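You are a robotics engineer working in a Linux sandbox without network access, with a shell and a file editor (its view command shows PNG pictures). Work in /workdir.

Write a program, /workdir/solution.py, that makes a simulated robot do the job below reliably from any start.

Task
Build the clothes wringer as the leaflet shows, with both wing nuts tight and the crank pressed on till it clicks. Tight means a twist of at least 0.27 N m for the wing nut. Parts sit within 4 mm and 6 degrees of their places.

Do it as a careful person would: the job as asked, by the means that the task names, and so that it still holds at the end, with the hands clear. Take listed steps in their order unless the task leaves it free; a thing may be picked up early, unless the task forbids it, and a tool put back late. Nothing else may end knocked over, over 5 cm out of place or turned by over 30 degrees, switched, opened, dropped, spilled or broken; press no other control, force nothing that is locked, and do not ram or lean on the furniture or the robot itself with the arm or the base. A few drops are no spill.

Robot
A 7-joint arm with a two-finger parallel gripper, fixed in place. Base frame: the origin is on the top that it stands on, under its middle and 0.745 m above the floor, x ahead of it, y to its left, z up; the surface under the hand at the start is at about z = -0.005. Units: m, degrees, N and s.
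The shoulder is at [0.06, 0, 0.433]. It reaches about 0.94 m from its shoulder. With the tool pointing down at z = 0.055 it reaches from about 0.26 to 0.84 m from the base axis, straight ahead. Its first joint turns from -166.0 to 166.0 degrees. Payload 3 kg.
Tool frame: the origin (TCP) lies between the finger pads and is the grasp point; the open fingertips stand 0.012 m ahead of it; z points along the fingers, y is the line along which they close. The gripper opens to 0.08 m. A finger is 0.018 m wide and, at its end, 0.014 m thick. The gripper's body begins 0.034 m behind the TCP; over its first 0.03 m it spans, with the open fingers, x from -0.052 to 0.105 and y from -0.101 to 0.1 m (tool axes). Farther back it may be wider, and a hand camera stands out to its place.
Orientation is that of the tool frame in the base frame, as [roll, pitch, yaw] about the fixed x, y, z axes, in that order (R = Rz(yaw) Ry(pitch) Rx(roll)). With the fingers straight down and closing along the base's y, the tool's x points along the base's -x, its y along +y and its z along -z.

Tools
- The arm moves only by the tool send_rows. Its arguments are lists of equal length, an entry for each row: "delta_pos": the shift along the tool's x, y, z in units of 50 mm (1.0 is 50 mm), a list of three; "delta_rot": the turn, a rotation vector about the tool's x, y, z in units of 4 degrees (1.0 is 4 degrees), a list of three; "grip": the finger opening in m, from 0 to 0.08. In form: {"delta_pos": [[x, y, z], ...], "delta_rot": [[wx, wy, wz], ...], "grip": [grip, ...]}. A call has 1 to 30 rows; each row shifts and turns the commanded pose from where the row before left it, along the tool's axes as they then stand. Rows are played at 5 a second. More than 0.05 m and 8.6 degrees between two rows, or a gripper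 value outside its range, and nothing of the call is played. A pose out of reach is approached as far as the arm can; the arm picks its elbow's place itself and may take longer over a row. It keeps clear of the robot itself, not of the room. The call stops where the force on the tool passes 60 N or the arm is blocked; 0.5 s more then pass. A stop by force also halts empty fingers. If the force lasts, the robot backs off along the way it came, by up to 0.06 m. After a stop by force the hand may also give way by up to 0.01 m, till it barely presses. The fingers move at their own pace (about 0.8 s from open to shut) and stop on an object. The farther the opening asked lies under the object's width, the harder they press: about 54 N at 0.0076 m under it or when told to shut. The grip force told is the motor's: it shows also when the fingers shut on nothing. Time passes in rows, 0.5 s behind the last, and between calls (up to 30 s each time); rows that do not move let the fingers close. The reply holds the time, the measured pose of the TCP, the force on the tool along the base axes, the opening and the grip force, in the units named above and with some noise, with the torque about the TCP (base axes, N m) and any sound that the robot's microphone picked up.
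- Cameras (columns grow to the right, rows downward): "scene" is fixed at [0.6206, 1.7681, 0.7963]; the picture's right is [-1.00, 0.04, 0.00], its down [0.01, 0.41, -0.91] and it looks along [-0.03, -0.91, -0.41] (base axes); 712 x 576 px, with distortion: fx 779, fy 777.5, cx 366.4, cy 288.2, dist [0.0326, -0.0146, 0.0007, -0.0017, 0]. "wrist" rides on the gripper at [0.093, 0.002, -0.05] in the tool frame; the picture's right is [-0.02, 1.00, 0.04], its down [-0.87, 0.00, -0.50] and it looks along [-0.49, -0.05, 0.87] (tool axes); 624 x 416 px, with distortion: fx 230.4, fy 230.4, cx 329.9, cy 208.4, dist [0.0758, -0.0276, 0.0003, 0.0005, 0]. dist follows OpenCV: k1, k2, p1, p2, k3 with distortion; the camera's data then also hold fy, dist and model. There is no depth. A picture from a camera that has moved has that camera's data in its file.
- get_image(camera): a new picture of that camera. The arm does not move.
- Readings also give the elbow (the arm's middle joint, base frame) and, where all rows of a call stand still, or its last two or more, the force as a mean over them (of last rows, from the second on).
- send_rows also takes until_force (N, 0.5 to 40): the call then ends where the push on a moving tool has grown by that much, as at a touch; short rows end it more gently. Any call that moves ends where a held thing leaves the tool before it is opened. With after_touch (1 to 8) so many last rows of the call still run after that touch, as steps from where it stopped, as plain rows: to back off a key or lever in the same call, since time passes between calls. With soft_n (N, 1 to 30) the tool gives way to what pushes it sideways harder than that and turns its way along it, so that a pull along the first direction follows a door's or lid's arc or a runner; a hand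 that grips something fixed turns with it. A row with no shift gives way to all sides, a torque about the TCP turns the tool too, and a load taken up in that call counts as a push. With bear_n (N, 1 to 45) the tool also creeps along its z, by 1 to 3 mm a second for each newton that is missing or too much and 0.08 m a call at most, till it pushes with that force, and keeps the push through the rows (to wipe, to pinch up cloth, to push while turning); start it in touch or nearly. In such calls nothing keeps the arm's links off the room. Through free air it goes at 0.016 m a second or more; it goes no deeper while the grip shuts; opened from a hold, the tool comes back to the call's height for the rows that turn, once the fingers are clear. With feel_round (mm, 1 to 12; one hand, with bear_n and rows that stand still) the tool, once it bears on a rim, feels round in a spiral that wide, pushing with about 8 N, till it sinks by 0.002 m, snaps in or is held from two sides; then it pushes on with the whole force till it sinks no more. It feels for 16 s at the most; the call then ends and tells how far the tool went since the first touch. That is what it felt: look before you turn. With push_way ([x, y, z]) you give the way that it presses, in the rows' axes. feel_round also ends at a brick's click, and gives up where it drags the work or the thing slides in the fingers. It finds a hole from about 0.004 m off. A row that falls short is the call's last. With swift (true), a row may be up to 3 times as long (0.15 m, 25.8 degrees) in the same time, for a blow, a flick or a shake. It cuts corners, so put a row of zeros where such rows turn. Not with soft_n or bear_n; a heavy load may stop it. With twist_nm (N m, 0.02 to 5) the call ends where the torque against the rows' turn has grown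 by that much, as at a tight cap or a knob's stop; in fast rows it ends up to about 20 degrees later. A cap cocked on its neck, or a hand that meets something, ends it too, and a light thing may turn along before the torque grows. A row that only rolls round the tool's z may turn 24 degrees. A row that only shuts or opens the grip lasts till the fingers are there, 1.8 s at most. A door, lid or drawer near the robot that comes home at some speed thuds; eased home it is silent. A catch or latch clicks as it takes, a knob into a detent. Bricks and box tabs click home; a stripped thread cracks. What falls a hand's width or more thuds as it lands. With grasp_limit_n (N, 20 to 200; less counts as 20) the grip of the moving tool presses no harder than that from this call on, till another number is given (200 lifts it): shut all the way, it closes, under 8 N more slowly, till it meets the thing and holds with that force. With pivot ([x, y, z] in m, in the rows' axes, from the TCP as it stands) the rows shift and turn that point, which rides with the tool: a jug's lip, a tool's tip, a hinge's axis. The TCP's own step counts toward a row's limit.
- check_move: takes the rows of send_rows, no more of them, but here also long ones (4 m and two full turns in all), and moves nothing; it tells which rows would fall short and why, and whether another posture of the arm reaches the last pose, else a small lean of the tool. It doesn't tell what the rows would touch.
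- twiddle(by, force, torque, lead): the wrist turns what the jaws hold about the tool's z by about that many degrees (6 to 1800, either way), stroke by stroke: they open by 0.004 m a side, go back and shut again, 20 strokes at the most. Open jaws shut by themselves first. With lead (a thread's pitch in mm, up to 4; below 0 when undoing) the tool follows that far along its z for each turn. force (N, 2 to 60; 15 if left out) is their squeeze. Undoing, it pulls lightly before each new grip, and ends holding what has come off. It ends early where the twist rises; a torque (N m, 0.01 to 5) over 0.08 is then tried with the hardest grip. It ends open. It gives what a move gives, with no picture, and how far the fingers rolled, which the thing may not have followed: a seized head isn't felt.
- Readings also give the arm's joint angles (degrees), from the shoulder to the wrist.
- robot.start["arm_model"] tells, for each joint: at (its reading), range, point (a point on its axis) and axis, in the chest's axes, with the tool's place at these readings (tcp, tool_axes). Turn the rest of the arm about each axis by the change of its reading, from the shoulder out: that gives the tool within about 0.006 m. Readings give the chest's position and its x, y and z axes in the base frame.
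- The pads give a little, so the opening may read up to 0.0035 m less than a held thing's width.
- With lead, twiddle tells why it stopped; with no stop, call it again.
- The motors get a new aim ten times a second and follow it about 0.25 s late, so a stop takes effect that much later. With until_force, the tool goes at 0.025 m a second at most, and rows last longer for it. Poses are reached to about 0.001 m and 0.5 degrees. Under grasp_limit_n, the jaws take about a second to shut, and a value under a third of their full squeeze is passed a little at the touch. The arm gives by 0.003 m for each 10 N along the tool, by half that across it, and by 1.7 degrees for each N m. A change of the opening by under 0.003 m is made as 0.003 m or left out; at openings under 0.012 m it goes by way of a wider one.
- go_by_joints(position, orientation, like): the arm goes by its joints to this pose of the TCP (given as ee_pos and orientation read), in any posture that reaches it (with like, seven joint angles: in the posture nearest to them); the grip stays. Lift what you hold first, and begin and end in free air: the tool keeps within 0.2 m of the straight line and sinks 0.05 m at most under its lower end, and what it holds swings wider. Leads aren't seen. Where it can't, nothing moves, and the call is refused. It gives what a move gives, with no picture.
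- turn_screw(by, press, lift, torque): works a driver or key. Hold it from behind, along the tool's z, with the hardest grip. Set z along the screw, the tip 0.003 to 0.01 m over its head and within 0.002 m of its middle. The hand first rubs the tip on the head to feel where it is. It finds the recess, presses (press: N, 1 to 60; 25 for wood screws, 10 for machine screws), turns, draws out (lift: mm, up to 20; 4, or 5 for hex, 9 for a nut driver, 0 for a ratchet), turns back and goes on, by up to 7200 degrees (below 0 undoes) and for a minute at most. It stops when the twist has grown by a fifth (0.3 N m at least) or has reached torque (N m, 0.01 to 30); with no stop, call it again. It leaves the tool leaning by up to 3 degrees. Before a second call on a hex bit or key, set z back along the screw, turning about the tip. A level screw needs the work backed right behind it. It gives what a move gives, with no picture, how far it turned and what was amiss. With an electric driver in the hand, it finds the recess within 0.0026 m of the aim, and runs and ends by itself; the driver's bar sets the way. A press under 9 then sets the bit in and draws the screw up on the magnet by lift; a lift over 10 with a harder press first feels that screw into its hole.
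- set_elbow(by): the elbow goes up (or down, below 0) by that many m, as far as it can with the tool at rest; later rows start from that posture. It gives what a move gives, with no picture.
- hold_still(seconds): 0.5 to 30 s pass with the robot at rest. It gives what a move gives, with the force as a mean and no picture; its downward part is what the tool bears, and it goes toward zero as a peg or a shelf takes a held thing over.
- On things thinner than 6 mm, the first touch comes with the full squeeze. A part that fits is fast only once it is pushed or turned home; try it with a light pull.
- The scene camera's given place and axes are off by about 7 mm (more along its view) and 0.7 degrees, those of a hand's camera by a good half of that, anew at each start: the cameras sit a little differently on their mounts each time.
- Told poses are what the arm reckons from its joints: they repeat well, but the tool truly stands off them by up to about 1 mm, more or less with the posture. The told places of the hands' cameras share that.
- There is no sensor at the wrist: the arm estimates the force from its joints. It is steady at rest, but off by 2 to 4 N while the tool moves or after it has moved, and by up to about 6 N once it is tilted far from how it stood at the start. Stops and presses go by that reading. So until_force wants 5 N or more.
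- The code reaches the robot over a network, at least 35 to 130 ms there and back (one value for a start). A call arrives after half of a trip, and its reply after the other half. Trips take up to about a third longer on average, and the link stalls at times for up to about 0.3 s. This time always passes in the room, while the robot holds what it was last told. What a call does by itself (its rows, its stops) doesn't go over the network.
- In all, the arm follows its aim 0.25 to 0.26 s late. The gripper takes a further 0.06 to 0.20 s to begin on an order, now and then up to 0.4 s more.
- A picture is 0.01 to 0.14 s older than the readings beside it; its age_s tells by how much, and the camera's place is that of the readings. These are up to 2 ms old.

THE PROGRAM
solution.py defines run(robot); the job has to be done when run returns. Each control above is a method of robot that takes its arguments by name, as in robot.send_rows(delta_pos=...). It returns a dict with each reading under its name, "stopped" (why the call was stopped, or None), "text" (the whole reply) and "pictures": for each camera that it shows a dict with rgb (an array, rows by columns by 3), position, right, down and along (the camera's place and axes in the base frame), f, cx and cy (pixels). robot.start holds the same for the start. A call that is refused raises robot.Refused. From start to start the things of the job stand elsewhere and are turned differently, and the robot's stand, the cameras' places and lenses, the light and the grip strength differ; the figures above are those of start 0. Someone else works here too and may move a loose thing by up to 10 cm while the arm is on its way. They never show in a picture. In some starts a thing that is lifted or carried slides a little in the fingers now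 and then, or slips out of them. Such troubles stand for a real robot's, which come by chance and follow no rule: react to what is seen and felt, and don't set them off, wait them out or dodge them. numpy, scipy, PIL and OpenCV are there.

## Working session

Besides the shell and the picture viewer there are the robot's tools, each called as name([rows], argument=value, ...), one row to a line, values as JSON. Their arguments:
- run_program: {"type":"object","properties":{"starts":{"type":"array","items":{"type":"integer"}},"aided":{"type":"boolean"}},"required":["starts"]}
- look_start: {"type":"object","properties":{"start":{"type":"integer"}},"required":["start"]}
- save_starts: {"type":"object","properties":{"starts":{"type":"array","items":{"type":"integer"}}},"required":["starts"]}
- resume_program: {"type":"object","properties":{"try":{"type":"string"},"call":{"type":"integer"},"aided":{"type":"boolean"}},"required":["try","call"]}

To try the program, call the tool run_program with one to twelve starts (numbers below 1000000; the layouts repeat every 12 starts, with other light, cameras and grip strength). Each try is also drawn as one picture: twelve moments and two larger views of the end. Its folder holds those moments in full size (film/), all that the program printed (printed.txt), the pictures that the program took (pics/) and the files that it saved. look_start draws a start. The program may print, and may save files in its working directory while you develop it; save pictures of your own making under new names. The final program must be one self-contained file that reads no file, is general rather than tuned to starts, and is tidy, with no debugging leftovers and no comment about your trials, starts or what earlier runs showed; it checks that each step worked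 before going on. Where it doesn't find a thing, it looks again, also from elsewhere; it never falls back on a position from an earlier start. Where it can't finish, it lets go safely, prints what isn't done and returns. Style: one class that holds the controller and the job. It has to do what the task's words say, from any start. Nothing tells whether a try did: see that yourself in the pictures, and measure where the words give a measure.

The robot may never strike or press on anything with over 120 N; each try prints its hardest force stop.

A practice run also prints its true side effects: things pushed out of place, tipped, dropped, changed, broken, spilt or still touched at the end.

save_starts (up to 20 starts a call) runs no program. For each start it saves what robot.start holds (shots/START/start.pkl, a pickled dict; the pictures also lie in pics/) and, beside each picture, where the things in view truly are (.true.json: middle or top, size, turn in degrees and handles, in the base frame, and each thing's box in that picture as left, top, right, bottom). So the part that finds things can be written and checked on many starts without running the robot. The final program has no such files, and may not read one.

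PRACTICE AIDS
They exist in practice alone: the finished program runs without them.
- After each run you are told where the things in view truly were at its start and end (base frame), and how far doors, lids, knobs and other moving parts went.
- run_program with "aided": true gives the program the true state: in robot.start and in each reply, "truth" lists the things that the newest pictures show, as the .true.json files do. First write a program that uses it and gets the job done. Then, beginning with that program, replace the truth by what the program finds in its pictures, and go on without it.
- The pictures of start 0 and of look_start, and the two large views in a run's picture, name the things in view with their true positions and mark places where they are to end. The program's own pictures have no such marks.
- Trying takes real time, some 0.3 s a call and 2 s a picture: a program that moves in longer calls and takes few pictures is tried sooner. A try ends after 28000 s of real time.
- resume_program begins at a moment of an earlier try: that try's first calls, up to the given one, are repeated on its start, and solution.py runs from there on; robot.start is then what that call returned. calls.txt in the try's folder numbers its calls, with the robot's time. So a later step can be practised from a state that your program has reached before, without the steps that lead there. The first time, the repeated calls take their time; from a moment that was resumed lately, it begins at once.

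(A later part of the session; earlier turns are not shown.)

run_program(starts=[0,1,2,3,4,5,6,7,8,9,10,11], aided=true)

```text
start 0: the program ran to its end; ended at 45 s after 30 calls; force stops 0; side effects: none; picture: runs/007_start0/film.png
truly, at the start (base frame, m): drip pan middle [0.707, 0.144, 0.015], turned 120.0 degrees; drive roller middle [0.678, -0.04, 0.027], turned -55.0 degrees; top roller middle [0.73, -0.097, 0.027], turned -55.0 degrees; top bar middle [0.868, -0.185, 0.017], turned 44.0 degrees; feed shelf middle [0.58, 0.323, 0.016], turned -60.0 degrees; bearing fork middle [0.291, 0.291, 0.035], turned -57.0 degrees; pressure block middle [0.3, 0.207, 0.011], turned 29.0 degrees; coil spring middle [0.249, 0.446, 0.005], turned 77.0 degrees; cloth guide middle [0.535, 0.442, 0.016], turned 93.0 degrees; steel washer middle [0.375, 0.459, 0.014], turned -73.0 degrees; bearing fork middle [0.237, 0.334, 0.035], turned -123.0 degrees; pressure block middle [0.353, 0.33, 0.017], turned 44.0 degrees; coil spring middle [0.303, 0.425, 0.015], turned -110.0 degrees; cloth guide middle [0.415, 0.338, 0.016], turned 105.0 degrees; steel washer middle [0.439, 0.496, 0.014], turned -51.0 degrees; wringer crank middle [0.538, 0.262, 0.014], turned -54.0 degrees
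truly, at the end (base frame, m): drip pan middle [0.707, 0.144, 0.015], turned 120.0 degrees; drive roller middle [0.678, -0.04, 0.027], turned -55.0 degrees; top roller middle [0.73, -0.097, 0.027], turned -55.0 degrees; top bar middle [0.868, -0.185, 0.017], turned 44.0 degrees; feed shelf middle [0.58, 0.323, 0.016], turned -60.0 degrees; bearing fork middle [0.291, 0.291, 0.035], turned -57.0 degrees; pressure block middle [0.3, 0.207, 0.011], turned 29.0 degrees; coil spring middle [0.249, 0.446, 0.005], turned 77.0 degrees; cloth guide middle [0.535, 0.442, 0.016], turned 93.0 degrees; steel washer middle [0.375, 0.459, 0.014], turned -73.0 degrees; bearing fork middle [0.237, 0.334, 0.035], turned -123.0 degrees; pressure block middle [0.353, 0.33, 0.017], turned 44.0 degrees; coil spring middle [0.303, 0.425, 0.015], turned -110.0 degrees; cloth guide middle [0.415, 0.338, 0.016], turned 105.0 degrees; steel washer middle [0.439, 0.496, 0.014], turned -51.0 degrees; wringer crank middle [0.538, 0.262, 0.014], turned -54.0 degrees

start 1: the program ran to its end; ended at 44 s after 30 calls; force stops 0; side effects: none; picture: runs/007_start1/film.png
truly, at the start (base frame, m): drip pan middle [0.791, 0.096, 0.017], turned 123.0 degrees; drive roller middle [0.809, -0.142, 0.029], turned -49.0 degrees; top roller middle [0.753, -0.093, 0.029], turned -49.0 degrees; top bar middle [0.884, -0.198, 0.028], turned -148.0 degrees; feed shelf middle [0.609, 0.25, 0.019], turned -68.0 degrees; bearing fork middle [0.351, 0.233, 0.036], turned -90.0 degrees; pressure block middle [0.437, 0.164, 0.019], turned 44.0 degrees; coil spring middle [0.346, 0.379, 0.008], turned 106.0 degrees; cloth guide middle [0.483, 0.279, 0.018], turned 167.0 degrees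; steel washer middle [0.41, 0.352, 0.016], turned 131.0 degrees; bearing fork middle [0.57, 0.385, 0.027], turned 77.0 degrees; pressure block middle [0.46, 0.231, 0.019], turned 0.0 degrees; coil spring middle [0.326, 0.418, 0.008], turned 64.0 degrees; cloth guide middle [0.636, 0.316, 0.007], turned 118.0 degrees; steel washer middle [0.461, 0.401, 0.016], turned -35.0 degrees; wringer crank middle [0.566, 0.184, 0.016], turned 18.0 degrees
truly, at the end (base frame, m): drip pan middle [0.791, 0.096, 0.017], turned 123.0 degrees; drive roller middle [0.809, -0.142, 0.029], turned -49.0 degrees; top roller middle [0.753, -0.093, 0.029], turned -49.0 degrees; top bar middle [0.884, -0.198, 0.028], turned -148.0 degrees; feed shelf middle [0.609, 0.25, 0.019], turned -68.0 degrees; bearing fork middle [0.351, 0.233, 0.036], turned -90.0 degrees; pressure block middle [0.437, 0.164, 0.019], turned 44.0 degrees; coil spring middle [0.346, 0.379, 0.008], turned 106.0 degrees; cloth guide middle [0.483, 0.279, 0.018], turned 167.0 degrees; steel washer middle [0.41, 0.352, 0.016], turned 131.0 degrees; bearing fork middle [0.57, 0.385, 0.027], turned 77.0 degrees; pressure block middle [0.46, 0.231, 0.019], turned 0.0 degrees; coil spring middle [0.326, 0.418, 0.008], turned 64.0 degrees; cloth guide middle [0.636, 0.316, 0.007], turned 118.0 degrees; steel washer middle [0.461, 0.401, 0.016], turned -35.0 degrees; wringer crank middle [0.566, 0.184, 0.016], turned 18.0 degrees

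start 2: the program crashed; ended at 0 s after 1 calls; force stops 0; side effects: none; picture: runs/007_start2/film.png
truly, at the start (base frame, m): drip pan middle [0.697, 0.041, 0.012], turned -57.0 degrees; drive roller middle [0.723, -0.204, 0.024], turned -57.0 degrees; top roller middle [0.673, -0.144, 0.024], turned -57.0 degrees; top bar middle [0.782, -0.349, 0.012], turned 33.0 degrees; feed shelf middle [0.583, 0.218, 0.013], turned -57.0 degrees; bearing fork middle [0.453, 0.283, 0.032], turned 17.0 degrees; pressure block middle [0.392, 0.217, 0.014], turned 90.0 degrees; coil spring middle [0.342, 0.333, 0.012], turned -67.0 degrees; cloth guide middle [0.44, 0.184, 0.013], turned -38.0 degrees; steel washer middle [0.383, 0.368, 0.01], turned -39.0 degrees; bearing fork middle [0.22, 0.207, 0.003], turned 84.0 degrees; pressure block middle [0.308, 0.199, 0.014], turned 63.0 degrees; coil spring middle [0.283, 0.316, 0.012], turned -168.0 degrees; cloth guide middle [0.532, 0.359, 0.013], turned -2.0 degrees; steel washer middle [0.45, 0.412, 0.01], turned 147.0 degrees; wringer crank middle [0.633, 0.268, 0.006], turned 116.0 degrees
truly, at the end (base frame, m): drip pan middle [0.697, 0.041, 0.012], turned -57.0 degrees; drive roller middle [0.723, -0.204, 0.024], turned -57.0 degrees; top roller middle [0.673, -0.144, 0.024], turned -57.0 degrees; top bar middle [0.782, -0.349, 0.012], turned 33.0 degrees; feed shelf middle [0.583, 0.218, 0.013], turned -57.0 degrees; bearing fork middle [0.453, 0.283, 0.032], turned 17.0 degrees; pressure block middle [0.392, 0.217, 0.014], turned 90.0 degrees; coil spring middle [0.342, 0.333, 0.012], turned -67.0 degrees; cloth guide middle [0.44, 0.184, 0.013], turned -38.0 degrees; steel washer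 middle [0.383, 0.368, 0.01], turned -39.0 degrees; bearing fork middle [0.22, 0.207, 0.003], turned 84.0 degrees; pressure block middle [0.308, 0.199, 0.014], turned 63.0 degrees; coil spring middle [0.283, 0.316, 0.012], turned -168.0 degrees; cloth guide middle [0.532, 0.359, 0.013], turned -2.0 degrees; steel washer middle [0.45, 0.412, 0.01], turned 147.0 degrees; wringer crank middle [0.633, 0.268, 0.006], turned 116.0 degrees
Traceback (most recent call last):
  File "solution.py", line 558, in run
    T=b.stance(*st); b.move(T,rest=1); b.picture(); a=b.posture(T); log(a and (round(a.swivel),round(a.bend),round(a.roll)))
                     ~~~~~~^^^^^^^^^^
  File "solution.py", line 510, in move
    self.play(poses + poses[-1:] * rest)
    ~~~~~~~~~^^^^^^^^^^^^^^^^^^^^^^^^^^^
  File "solution.py", line 495, in play
    self.note(self.robot.send_rows(delta_pos=[(row[:3, 3] / 0.05).tolist() for row in rows],
              ~~~~~~~~~~~~~~~~~~~~^^^^^^^^^^^^^^^^^^^^^^^^^^^^^^^^^^^^^^^^^^^^^^^^^^^^^^^^^^
Refused: 0.0802 is not a number from 0 to 0.08

start 3: the program ran to its end; ended at 44 s after 30 calls; force stops 0; side effects: none; picture: runs/007_start3/film.png
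truly, at the start (base frame, m): drip pan middle [0.624, 0.22, 0.011], turned -44.0 degrees; drive roller middle [0.71, -0.005, 0.024], turned 137.0 degrees; top roller middle [0.647, 0.04, 0.024], turned 137.0 degrees; top bar middle [0.868, -0.046, 0.015], turned -125.0 degrees; feed shelf middle [0.469, 0.383, 0.013], turned -32.0 degrees; bearing fork middle [0.328, 0.325, 0.031], turned 83.0 degrees; pressure block middle [0.227, 0.255, 0.013], turned 176.0 degrees; coil spring middle [0.179, 0.47, 0.001], turned -172.0 degrees; cloth guide middle [0.151, 0.297, 0.012], turned -6.0 degrees; steel washer middle [0.24, 0.461, 0.01], turned -51.0 degrees; bearing fork middle [0.303, 0.265, 0.031], turned -58.0 degrees; pressure block middle [0.368, 0.376, 0.013], turned 48.0 degrees; coil spring middle [0.131, 0.454, 0.001], turned 1.0 degrees; cloth guide middle [0.166, 0.341, 0.012], turned 123.0 degrees; steel washer middle [0.296, 0.52, 0.01], turned -59.0 degrees; wringer crank middle [0.464, 0.293, 0.01], turned 54.0 degrees
truly, at the end (base frame, m): drip pan middle [0.624, 0.22, 0.011], turned -44.0 degrees; drive roller middle [0.71, -0.005, 0.024], turned 137.0 degrees; top roller middle [0.647, 0.04, 0.024], turned 137.0 degrees; top bar middle [0.868, -0.046, 0.015], turned -125.0 degrees; feed shelf middle [0.469, 0.383, 0.013], turned -32.0 degrees; bearing fork middle [0.328, 0.325, 0.031], turned 83.0 degrees; pressure block middle [0.227, 0.255, 0.013], turned 176.0 degrees; coil spring middle [0.179, 0.47, 0.001], turned -172.0 degrees; cloth guide middle [0.151, 0.297, 0.012], turned -6.0 degrees; steel washer middle [0.24, 0.461, 0.01], turned -51.0 degrees; bearing fork middle [0.303, 0.265, 0.031], turned -58.0 degrees; pressure block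 middle [0.368, 0.376, 0.013], turned 48.0 degrees; coil spring middle [0.131, 0.454, 0.001], turned 1.0 degrees; cloth guide middle [0.166, 0.341, 0.012], turned 123.0 degrees; steel washer middle [0.296, 0.52, 0.01], turned -59.0 degrees; wringer crank middle [0.464, 0.293, 0.01], turned 54.0 degrees

start 4: the program ran to its end; ended at 43 s after 30 calls; force stops 0; side effects: none; picture: runs/007_start4/film.png
truly, at the start (base frame, m): drip pan middle [0.624, 0.358, 0.011], turned -34.0 degrees; drive roller middle [0.744, 0.156, 0.024], turned -35.0 degrees; top roller middle [0.673, 0.193, 0.024], turned -35.0 degrees; top bar middle [0.866, 0.081, 0.017], turned 63.0 degrees; feed shelf middle [0.424, 0.504, 0.013], turned 148.0 degrees; bearing fork middle [0.19, 0.342, 0.032], turned -45.0 degrees; pressure block middle [0.314, 0.453, 0.013], turned 85.0 degrees; coil spring middle [0.126, 0.531, 0.001], turned 87.0 degrees; cloth guide middle [0.328, 0.509, 0.012], turned 125.0 degrees; steel washer middle [0.203, 0.573, 0.01], turned 146.0 degrees; bearing fork middle [0.201, 0.417, 0.032], turned 38.0 degrees; pressure block middle [0.374, 0.608, 0.013], turned -74.0 degrees; coil spring middle [0.174, 0.527, 0.011], turned -114.0 degrees; cloth guide middle [0.241, 0.392, 0.012], turned 71.0 degrees; steel washer middle [0.249, 0.642, 0.01], turned 143.0 degrees; wringer crank middle [0.388, 0.459, 0.034], turned 145.0 degrees
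truly, at the end (base frame, m): drip pan middle [0.624, 0.358, 0.011], turned -34.0 degrees; drive roller middle [0.744, 0.156, 0.024], turned -35.0 degrees; top roller middle [0.673, 0.193, 0.024], turned -35.0 degrees; top bar middle [0.866, 0.081, 0.017], turned 63.0 degrees; feed shelf middle [0.424, 0.504, 0.013], turned 148.0 degrees; bearing fork middle [0.19, 0.342, 0.032], turned -45.0 degrees; pressure block middle [0.314, 0.453, 0.013], turned 85.0 degrees; coil spring middle [0.126, 0.531, 0.001], turned 87.0 degrees; cloth guide middle [0.328, 0.509, 0.012], turned 125.0 degrees; steel washer middle [0.203, 0.573, 0.01], turned 146.0 degrees; bearing fork middle [0.201, 0.417, 0.032], turned 38.0 degrees; pressure block middle [0.374, 0.608, 0.013], turned -74.0 degrees; coil spring middle [0.174, 0.527, 0.011], turned -114.0 degrees; cloth guide middle [0.241, 0.392, 0.012], turned 71.0 degrees; steel washer middle [0.249, 0.642, 0.01], turned 143.0 degrees; wringer crank middle [0.388, 0.459, 0.034], turned 145.0 degrees

start 5: the program ran to its end; ended at 46 s after 30 calls; force stops 0; side effects: none; picture: runs/007_start5/film.png
truly, at the start (base frame, m): drip pan middle [0.746, 0.127, 0.016], turned -56.0 degrees; drive roller middle [0.788, -0.121, 0.028], turned -52.0 degrees; top roller middle [0.734, -0.067, 0.028], turned 128.0 degrees; top bar middle [0.805, -0.209, 0.027], turned 47.0 degrees; feed shelf middle [0.618, 0.288, 0.017], turned 144.0 degrees; bearing fork middle [0.496, 0.283, 0.035], turned 16.0 degrees; pressure block middle [0.405, 0.2, 0.018], turned 76.0 degrees; coil spring middle [0.305, 0.45, 0.007], turned 22.0 degrees; cloth guide middle [0.498, 0.374, 0.017], turned 35.0 degrees; steel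 washer middle [0.418, 0.404, 0.015], turned 113.0 degrees; bearing fork middle [0.417, 0.319, 0.035], turned -66.0 degrees; pressure block middle [0.576, 0.386, 0.018], turned 170.0 degrees; coil spring middle [0.333, 0.408, 0.007], turned -94.0 degrees; cloth guide middle [0.332, 0.23, 0.017], turned 146.0 degrees; steel washer middle [0.474, 0.453, 0.015], turned -47.0 degrees; wringer crank middle [0.595, 0.225, 0.015], turned 151.0 degrees
truly, at the end (base frame, m): drip pan middle [0.746, 0.127, 0.016], turned -56.0 degrees; drive roller middle [0.788, -0.121, 0.028], turned -52.0 degrees; top roller middle [0.734, -0.067, 0.028], turned 128.0 degrees; top bar middle [0.805, -0.209, 0.027], turned 47.0 degrees; feed shelf middle [0.618, 0.288, 0.017], turned 144.0 degrees; bearing fork middle [0.496, 0.283, 0.035], turned 16.0 degrees; pressure block middle [0.405, 0.2, 0.018], turned 76.0 degrees; coil spring middle [0.305, 0.45, 0.007], turned 22.0 degrees; cloth guide middle [0.498, 0.374, 0.017], turned 35.0 degrees; steel washer middle [0.418, 0.404, 0.015], turned 113.0 degrees; bearing fork middle [0.417, 0.319, 0.035], turned -66.0 degrees; pressure block middle [0.576, 0.386, 0.018], turned 170.0 degrees; coil spring middle [0.333, 0.408, 0.007], turned -94.0 degrees; cloth guide middle [0.332, 0.23, 0.017], turned 146.0 degrees; steel washer middle [0.474, 0.453, 0.015], turned -47.0 degrees; wringer crank middle [0.595, 0.225, 0.015], turned 151.0 degrees

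start 6: the program ran to its end; ended at 59 s after 32 calls; force stops 0; side effects: none; picture: runs/007_start6/film.png
truly, at the start (base frame, m): drip pan middle [0.614, 0.277, 0.019], turned -30.0 degrees; drive roller middle [0.741, 0.07, 0.032], turned -33.0 degrees; top roller middle [0.671, 0.105, 0.032], turned -33.0 degrees; top bar middle [0.821, -0.039, 0.029], turned -105.0 degrees; feed shelf middle [0.421, 0.393, 0.021], turned -32.0 degrees; bearing fork middle [0.272, 0.286, 0.039], turned 98.0 degrees; pressure block middle [0.331, 0.556, 0.016], turned -180.0 degrees; coil spring middle [0.127, 0.451, 0.009], turned 1.0 degrees; cloth guide middle [0.205, 0.344, 0.02], turned 125.0 degrees; steel washer middle [0.203, 0.466, 0.018], turned -11.0 degrees; bearing fork middle [0.3, 0.332, 0.039], turned 71.0 degrees; pressure block middle [0.204, 0.238, 0.021], turned -110.0 degrees; coil spring middle [0.067, 0.343, 0.009], turned 157.0 degrees; cloth guide middle [0.29, 0.478, 0.02], turned 31.0 degrees; steel washer middle [0.241, 0.529, 0.018], turned 147.0 degrees; wringer crank middle [0.18, 0.546, 0.013], turned -172.0 degrees
truly, at the end (base frame, m): drip pan middle [0.614, 0.277, 0.019], turned -30.0 degrees; drive roller middle [0.741, 0.07, 0.032], turned -33.0 degrees; top roller middle [0.671, 0.105, 0.032], turned -33.0 degrees; top bar middle [0.821, -0.039, 0.029], turned -105.0 degrees; feed shelf middle [0.421, 0.393, 0.021], turned -32.0 degrees; bearing fork middle [0.272, 0.286, 0.039], turned 98.0 degrees; pressure block middle [0.331, 0.556, 0.016], turned -180.0 degrees; coil spring middle [0.127, 0.451, 0.009], turned 1.0 degrees; cloth guide middle [0.205, 0.344, 0.02], turned 125.0 degrees; steel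 washer middle [0.203, 0.466, 0.018], turned -11.0 degrees; bearing fork middle [0.3, 0.332, 0.039], turned 71.0 degrees; pressure block middle [0.204, 0.238, 0.021], turned -110.0 degrees; coil spring middle [0.067, 0.343, 0.009], turned 157.0 degrees; cloth guide middle [0.29, 0.478, 0.02], turned 31.0 degrees; steel washer middle [0.241, 0.529, 0.018], turned 147.0 degrees; wringer crank middle [0.18, 0.546, 0.013], turned -172.0 degrees

start 7: the program ran to its end; ended at 44 s after 30 calls; force stops 0; side effects: none; picture: runs/007_start7/film.png
truly, at the start (base frame, m): drip pan middle [0.501, -0.464, 0.017], turned -94.0 degrees; drive roller middle [0.365, -0.639, 0.029], turned 81.0 degrees; top roller middle [0.368, -0.564, 0.029], turned 81.0 degrees; top bar middle [0.279, -0.807, 0.018], turned 40.0 degrees; feed shelf middle [0.526, -0.255, 0.019], turned -98.0 degrees; bearing fork middle [0.244, -0.093, 0.01], turned -73.0 degrees; pressure block middle [0.438, -0.126, 0.019], turned 131.0 degrees; coil spring middle [0.399, 0.035, 0.008], turned -90.0 degrees; cloth guide middle [0.295, -0.139, 0.018], turned 64.0 degrees; steel washer middle [0.491, -0.02, 0.016], turned -113.0 degrees; bearing fork middle [0.33, -0.135, 0.037], turned 111.0 degrees; pressure block middle [0.43, -0.051, 0.019], turned -6.0 degrees; coil spring middle [0.479, 0.057, 0.008], turned -19.0 degrees; cloth guide middle [0.373, 0.013, 0.018], turned -91.0 degrees; steel washer middle [0.562, -0.031, 0.016], turned 75.0 degrees; wringer crank middle [0.605, -0.246, 0.012], turned 83.0 degrees
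truly, at the end (base frame, m): drip pan middle [0.501, -0.464, 0.017], turned -94.0 degrees; drive roller middle [0.365, -0.639, 0.029], turned 81.0 degrees; top roller middle [0.368, -0.564, 0.029], turned 81.0 degrees; top bar middle [0.279, -0.807, 0.018], turned 40.0 degrees; feed shelf middle [0.526, -0.255, 0.019], turned -98.0 degrees; bearing fork middle [0.244, -0.093, 0.01], turned -73.0 degrees; pressure block middle [0.438, -0.126, 0.019], turned 131.0 degrees; coil spring middle [0.399, 0.035, 0.008], turned -90.0 degrees; cloth guide middle [0.295, -0.139, 0.018], turned 64.0 degrees; steel washer middle [0.491, -0.02, 0.016], turned -113.0 degrees; bearing fork middle [0.33, -0.135, 0.037], turned 111.0 degrees; pressure block middle [0.43, -0.051, 0.019], turned -6.0 degrees; coil spring middle [0.479, 0.057, 0.008], turned -19.0 degrees; cloth guide middle [0.373, 0.013, 0.018], turned -91.0 degrees; steel washer middle [0.562, -0.031, 0.016], turned 75.0 degrees; wringer crank middle [0.605, -0.246, 0.012], turned 83.0 degrees

start 8: the program ran to its end; ended at 43 s after 30 calls; force stops 0; side effects: none; picture: runs/007_start8/film.png
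truly, at the start (base frame, m): drip pan middle [0.71, 0.178, 0.014], turned 134.0 degrees; drive roller middle [0.755, -0.067, 0.026], turned 130.0 degrees; top roller middle [0.699, -0.015, 0.026], turned 130.0 degrees; top bar middle [0.901, -0.091, 0.022], turned 25.0 degrees; feed shelf middle [0.587, 0.323, 0.015], turned 129.0 degrees; bearing fork middle [0.284, 0.328, 0.033], turned -8.0 degrees; pressure block middle [0.322, 0.22, 0.015], turned -176.0 degrees; coil spring middle [0.327, 0.418, 0.014], turned -29.0 degrees; cloth guide middle [0.567, 0.42, 0.005], turned 69.0 degrees; steel washer middle [0.364, 0.445, 0.012], turned 130.0 degrees; bearing fork middle [0.383, 0.259, 0.033], turned 106.0 degrees; pressure block middle [0.444, 0.339, 0.015], turned 156.0 degrees; coil spring middle [0.266, 0.469, 0.004], turned 166.0 degrees; cloth guide middle [0.432, 0.444, 0.015], turned -35.0 degrees; steel washer middle [0.417, 0.493, 0.012], turned -40.0 degrees; wringer crank middle [0.506, 0.298, 0.035], turned 130.0 degrees
truly, at the end (base frame, m): drip pan middle [0.71, 0.178, 0.014], turned 134.0 degrees; drive roller middle [0.755, -0.067, 0.026], turned 130.0 degrees; top roller middle [0.699, -0.015, 0.026], turned 130.0 degrees; top bar middle [0.901, -0.091, 0.022], turned 25.0 degrees; feed shelf middle [0.587, 0.323, 0.015], turned 129.0 degrees; bearing fork middle [0.284, 0.328, 0.033], turned -8.0 degrees; pressure block middle [0.322, 0.22, 0.015], turned -176.0 degrees; coil spring middle [0.327, 0.418, 0.014], turned -29.0 degrees; cloth guide middle [0.567, 0.42, 0.005], turned 69.0 degrees; steel washer middle [0.364, 0.445, 0.012], turned 130.0 degrees; bearing fork middle [0.383, 0.259, 0.033], turned 106.0 degrees; pressure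 block middle [0.444, 0.339, 0.015], turned 156.0 degrees; coil spring middle [0.266, 0.469, 0.004], turned 166.0 degrees; cloth guide middle [0.432, 0.444, 0.015], turned -35.0 degrees; steel washer middle [0.417, 0.493, 0.012], turned -40.0 degrees; wringer crank middle [0.506, 0.298, 0.035], turned 130.0 degrees

start 9: the program ran to its end; ended at 45 s after 30 calls; force stops 0; side effects: none; picture: runs/007_start9/film.png
truly, at the start (base frame, m): drip pan middle [0.636, 0.405, 0.02], turned -33.0 degrees; drive roller middle [0.759, 0.176, 0.033], turned -33.0 degrees; top roller middle [0.686, 0.211, 0.033], turned 147.0 degrees; top bar middle [0.877, 0.068, 0.024], turned -69.0 degrees; feed shelf middle [0.446, 0.498, 0.022], turned -36.0 degrees; bearing fork middle [0.279, 0.471, 0.04], turned 154.0 degrees; pressure block middle [0.335, 0.427, 0.022], turned -93.0 degrees; coil spring middle [0.151, 0.484, 0.02], turned 63.0 degrees; cloth guide middle [0.355, 0.654, 0.011], turned 150.0 degrees; steel washer middle [0.214, 0.558, 0.019], turned -37.0 degrees; bearing fork middle [0.121, 0.403, 0.04], turned -83.0 degrees; pressure block middle [0.227, 0.365, 0.022], turned -29.0 degrees; coil spring middle [0.163, 0.513, 0.02], turned -41.0 degrees; cloth guide middle [0.293, 0.365, 0.021], turned -175.0 degrees; steel washer middle [0.248, 0.624, 0.019], turned 169.0 degrees; wringer crank middle [0.398, 0.459, 0.042], turned 147.0 degrees
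truly, at the end (base frame, m): drip pan middle [0.636, 0.405, 0.02], turned -33.0 degrees; drive roller middle [0.759, 0.176, 0.033], turned -33.0 degrees; top roller middle [0.686, 0.211, 0.033], turned 147.0 degrees; top bar middle [0.877, 0.068, 0.024], turned -69.0 degrees; feed shelf middle [0.446, 0.498, 0.022], turned -36.0 degrees; bearing fork middle [0.279, 0.471, 0.04], turned 154.0 degrees; pressure block middle [0.335, 0.427, 0.022], turned -93.0 degrees; coil spring middle [0.151, 0.484, 0.02], turned 63.0 degrees; cloth guide middle [0.355, 0.654, 0.011], turned 150.0 degrees; steel washer middle [0.214, 0.558, 0.019], turned -37.0 degrees; bearing fork middle [0.121, 0.403, 0.04], turned -83.0 degrees; pressure block middle [0.227, 0.365, 0.022], turned -29.0 degrees; coil spring middle [0.163, 0.513, 0.02], turned -41.0 degrees; cloth guide middle [0.293, 0.365, 0.021], turned -175.0 degrees; steel washer middle [0.248, 0.624, 0.019], turned 169.0 degrees; wringer crank middle [0.398, 0.459, 0.042], turned 147.0 degrees

start 10: the program ran to its end; ended at 59 s after 32 calls; force stops 0; side effects: none; picture: runs/007_start10/film.png
truly, at the start (base frame, m): drip pan middle [0.685, 0.152, 0.014], turned -45.0 degrees; drive roller middle [0.748, -0.071, 0.026], turned -47.0 degrees; top roller middle [0.69, -0.021, 0.026], turned -47.0 degrees; top bar middle [0.834, -0.202, 0.019], turned 167.0 degrees; feed shelf middle [0.54, 0.324, 0.015], turned -47.0 degrees; bearing fork middle [0.465, 0.44, 0.033], turned 76.0 degrees; pressure block middle [0.37, 0.404, 0.015], turned -70.0 degrees; coil spring middle [0.148, 0.377, 0.004], turned 17.0 degrees; cloth guide middle [0.423, 0.387, 0.014], turned 53.0 degrees;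 steel washer middle [0.324, 0.424, 0.012], turned -56.0 degrees; bearing fork middle [0.211, 0.285, 0.033], turned -50.0 degrees; pressure block middle [0.317, 0.301, 0.015], turned -151.0 degrees; coil spring middle [0.243, 0.468, 0.004], turned -148.0 degrees; cloth guide middle [0.402, 0.321, 0.014], turned 97.0 degrees; steel washer middle [0.38, 0.473, 0.012], turned 153.0 degrees; wringer crank middle [0.487, 0.253, 0.012], turned 60.0 degrees
truly, at the end (base frame, m): drip pan middle [0.685, 0.152, 0.014], turned -45.0 degrees; drive roller middle [0.748, -0.071, 0.026], turned -47.0 degrees; top roller middle [0.69, -0.021, 0.026], turned -47.0 degrees; top bar middle [0.834, -0.202, 0.019], turned 167.0 degrees; feed shelf middle [0.54, 0.324, 0.015], turned -47.0 degrees; bearing fork middle [0.465, 0.44, 0.033], turned 76.0 degrees; pressure block middle [0.37, 0.404, 0.015], turned -70.0 degrees; coil spring middle [0.148, 0.377, 0.004], turned 17.0 degrees; cloth guide middle [0.423, 0.387, 0.014], turned 53.0 degrees; steel washer middle [0.324, 0.424, 0.012], turned -56.0 degrees; bearing fork middle [0.211, 0.285, 0.033], turned -50.0 degrees; pressure block middle [0.317, 0.301, 0.015], turned -151.0 degrees; coil spring middle [0.243, 0.468, 0.004], turned -148.0 degrees; cloth guide middle [0.402, 0.321, 0.014], turned 97.0 degrees; steel washer middle [0.38, 0.473, 0.012], turned 153.0 degrees; wringer crank middle [0.487, 0.253, 0.012], turned 60.0 degrees

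start 11: the program ran to its end; ended at 43 s after 30 calls; force stops 0; side effects: none; picture: runs/007_start11/film.png
truly, at the start (base frame, m): drip pan middle [0.691, 0.351, 0.017], turned -18.0 degrees; drive roller middle [0.796, 0.12, 0.029], turned -35.0 degrees; top roller middle [0.728, 0.155, 0.029], turned -35.0 degrees; top bar middle [0.887, 0.004, 0.022], turned -134.0 degrees; feed shelf middle [0.504, 0.447, 0.019], turned -40.0 degrees; bearing fork middle [0.322, 0.477, 0.037], turned 162.0 degrees; pressure block middle [0.201, 0.309, 0.013], turned -88.0 degrees; coil spring middle [0.223, 0.502, 0.008], turned 11.0 degrees; cloth guide middle [0.337, 0.313, 0.018], turned 137.0 degrees; steel washer middle [0.285, 0.513, 0.016], turned 156.0 degrees; bearing fork middle [0.358, 0.402, 0.037], turned -73.0 degrees; pressure block middle [0.45, 0.576, 0.01], turned -88.0 degrees; coil spring middle [0.187, 0.523, 0.008], turned -81.0 degrees; cloth guide middle [0.388, 0.449, 0.018], turned 70.0 degrees; steel washer middle [0.324, 0.578, 0.016], turned 151.0 degrees; wringer crank middle [0.556, 0.485, 0.014], turned -28.0 degrees
truly, at the end (base frame, m): drip pan middle [0.691, 0.351, 0.017], turned -18.0 degrees; drive roller middle [0.796, 0.12, 0.029], turned -35.0 degrees; top roller middle [0.728, 0.155, 0.029], turned -35.0 degrees; top bar middle [0.887, 0.004, 0.022], turned -134.0 degrees; feed shelf middle [0.504, 0.447, 0.019], turned -40.0 degrees; bearing fork middle [0.322, 0.477, 0.037], turned 162.0 degrees; pressure block middle [0.201, 0.309, 0.013], turned -88.0 degrees; coil spring middle [0.223, 0.502, 0.008], turned 11.0 degrees; cloth guide middle [0.337, 0.313, 0.018], turned 137.0 degrees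; steel washer middle [0.285, 0.513, 0.016], turned 156.0 degrees; bearing fork middle [0.358, 0.402, 0.037], turned -73.0 degrees; pressure block middle [0.45, 0.576, 0.01], turned -88.0 degrees; coil spring middle [0.187, 0.523, 0.008], turned -81.0 degrees; cloth guide middle [0.388, 0.449, 0.018], turned 70.0 degrees; steel washer middle [0.324, 0.578, 0.016], turned 151.0 degrees; wringer crank middle [0.556, 0.485, 0.014], turned -28.0 degrees
```

```bash
cd /workdir; cut -c1-170 runs/007_start1/log.txt | tail -12; for i in 0 1 2 3 4 5 6 7 8 9 10 11; do tail -2 runs/007_start$i/log.txt | head -1; done; ls -l --time-style=full-iso runs/007_start*/info.pkl | cut -c30-60; df -h . | tail -1; du -sh runs
```

```text
  play 8  at [239.3   0.7 150.3] err [-0.04 -0.98  0.3 ] 0.29 [-0.3, 0.9, -2.0] open 0.08 q [36.0, 17.0, -7.0, 143.0, -2.0, 34.0, -12.0] 
  shot 12 real 31 cpu 1 sim 35.3
(6, 34, -8)
  play 8  at [ 249.8 -170.2  140.6] err [ 0.26 -0.02  0.6 ] 0.15 [-0.6, 0.0, -1.7] open 0.08 q [38.0, 37.0, -6.0, 108.0, 2.0, 50.0, -9.0] 
  shot 13 real 33 cpu 1 sim 37.7
(3, 50, -6)
  play 14  at [ 369.9 -130.   140.5] err [ 0.03 -0.05  0.5 ] 0.1 [0.8, -2.5, -0.2] open 0.08 q [47.0, 29.0, -4.0, 125.0, 30.0, 35.0, 46.0] 
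  shot 14 real 36 cpu 1 sim 41.2
(26, 33, 48)
  play 8  at [299.   20.3 149.8] err [ 0.49 -0.95 -0.2 ] 0.13 [0.3, -0.2, 0.1] open 0.08 q [39.0, 13.0, -4.0, 152.0, 40.0, 24.0, 36.0] 
  shot 15 real 38 cpu 1 sim 43.5
(39, 24, 37)
  shot 15 real 37 cpu 1 sim 45.3
  shot 15 real 38 cpu 1 sim 43.5
  shot 15 real 35 cpu 1 sim 44.0
  shot 15 real 40 cpu 1 sim 43.2
  shot 15 real 40 cpu 1 sim 46.0
  shot 15 real 51 cpu 1 sim 59.1
  shot 15 real 41 cpu 1 sim 44.4
  shot 15 real 38 cpu 1 sim 42.8
  shot 15 real 41 cpu 1 sim 44.5
  shot 15 real 49 cpu 1 sim 58.4
  shot 15 real 40 cpu 1 sim 43.0
207 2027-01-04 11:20:30.1617746
207 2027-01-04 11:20:18.1847535
213 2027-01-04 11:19:35.0647517
203 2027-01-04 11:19:35.4252047
210 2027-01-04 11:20:25.1774622
209 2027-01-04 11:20:28.6888536
203 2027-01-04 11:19:35.2597982
203 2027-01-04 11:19:53.8016208
208 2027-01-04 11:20:02.4447528
203 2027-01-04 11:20:01.1161158
207 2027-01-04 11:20:00.4195842
208 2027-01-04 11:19:35.2047517
/dev/vda        252G  1.9G   80G   3% /
382M	runstail: cannot open 'runs/007_start2/log.txt' for reading: No such file or directory
```

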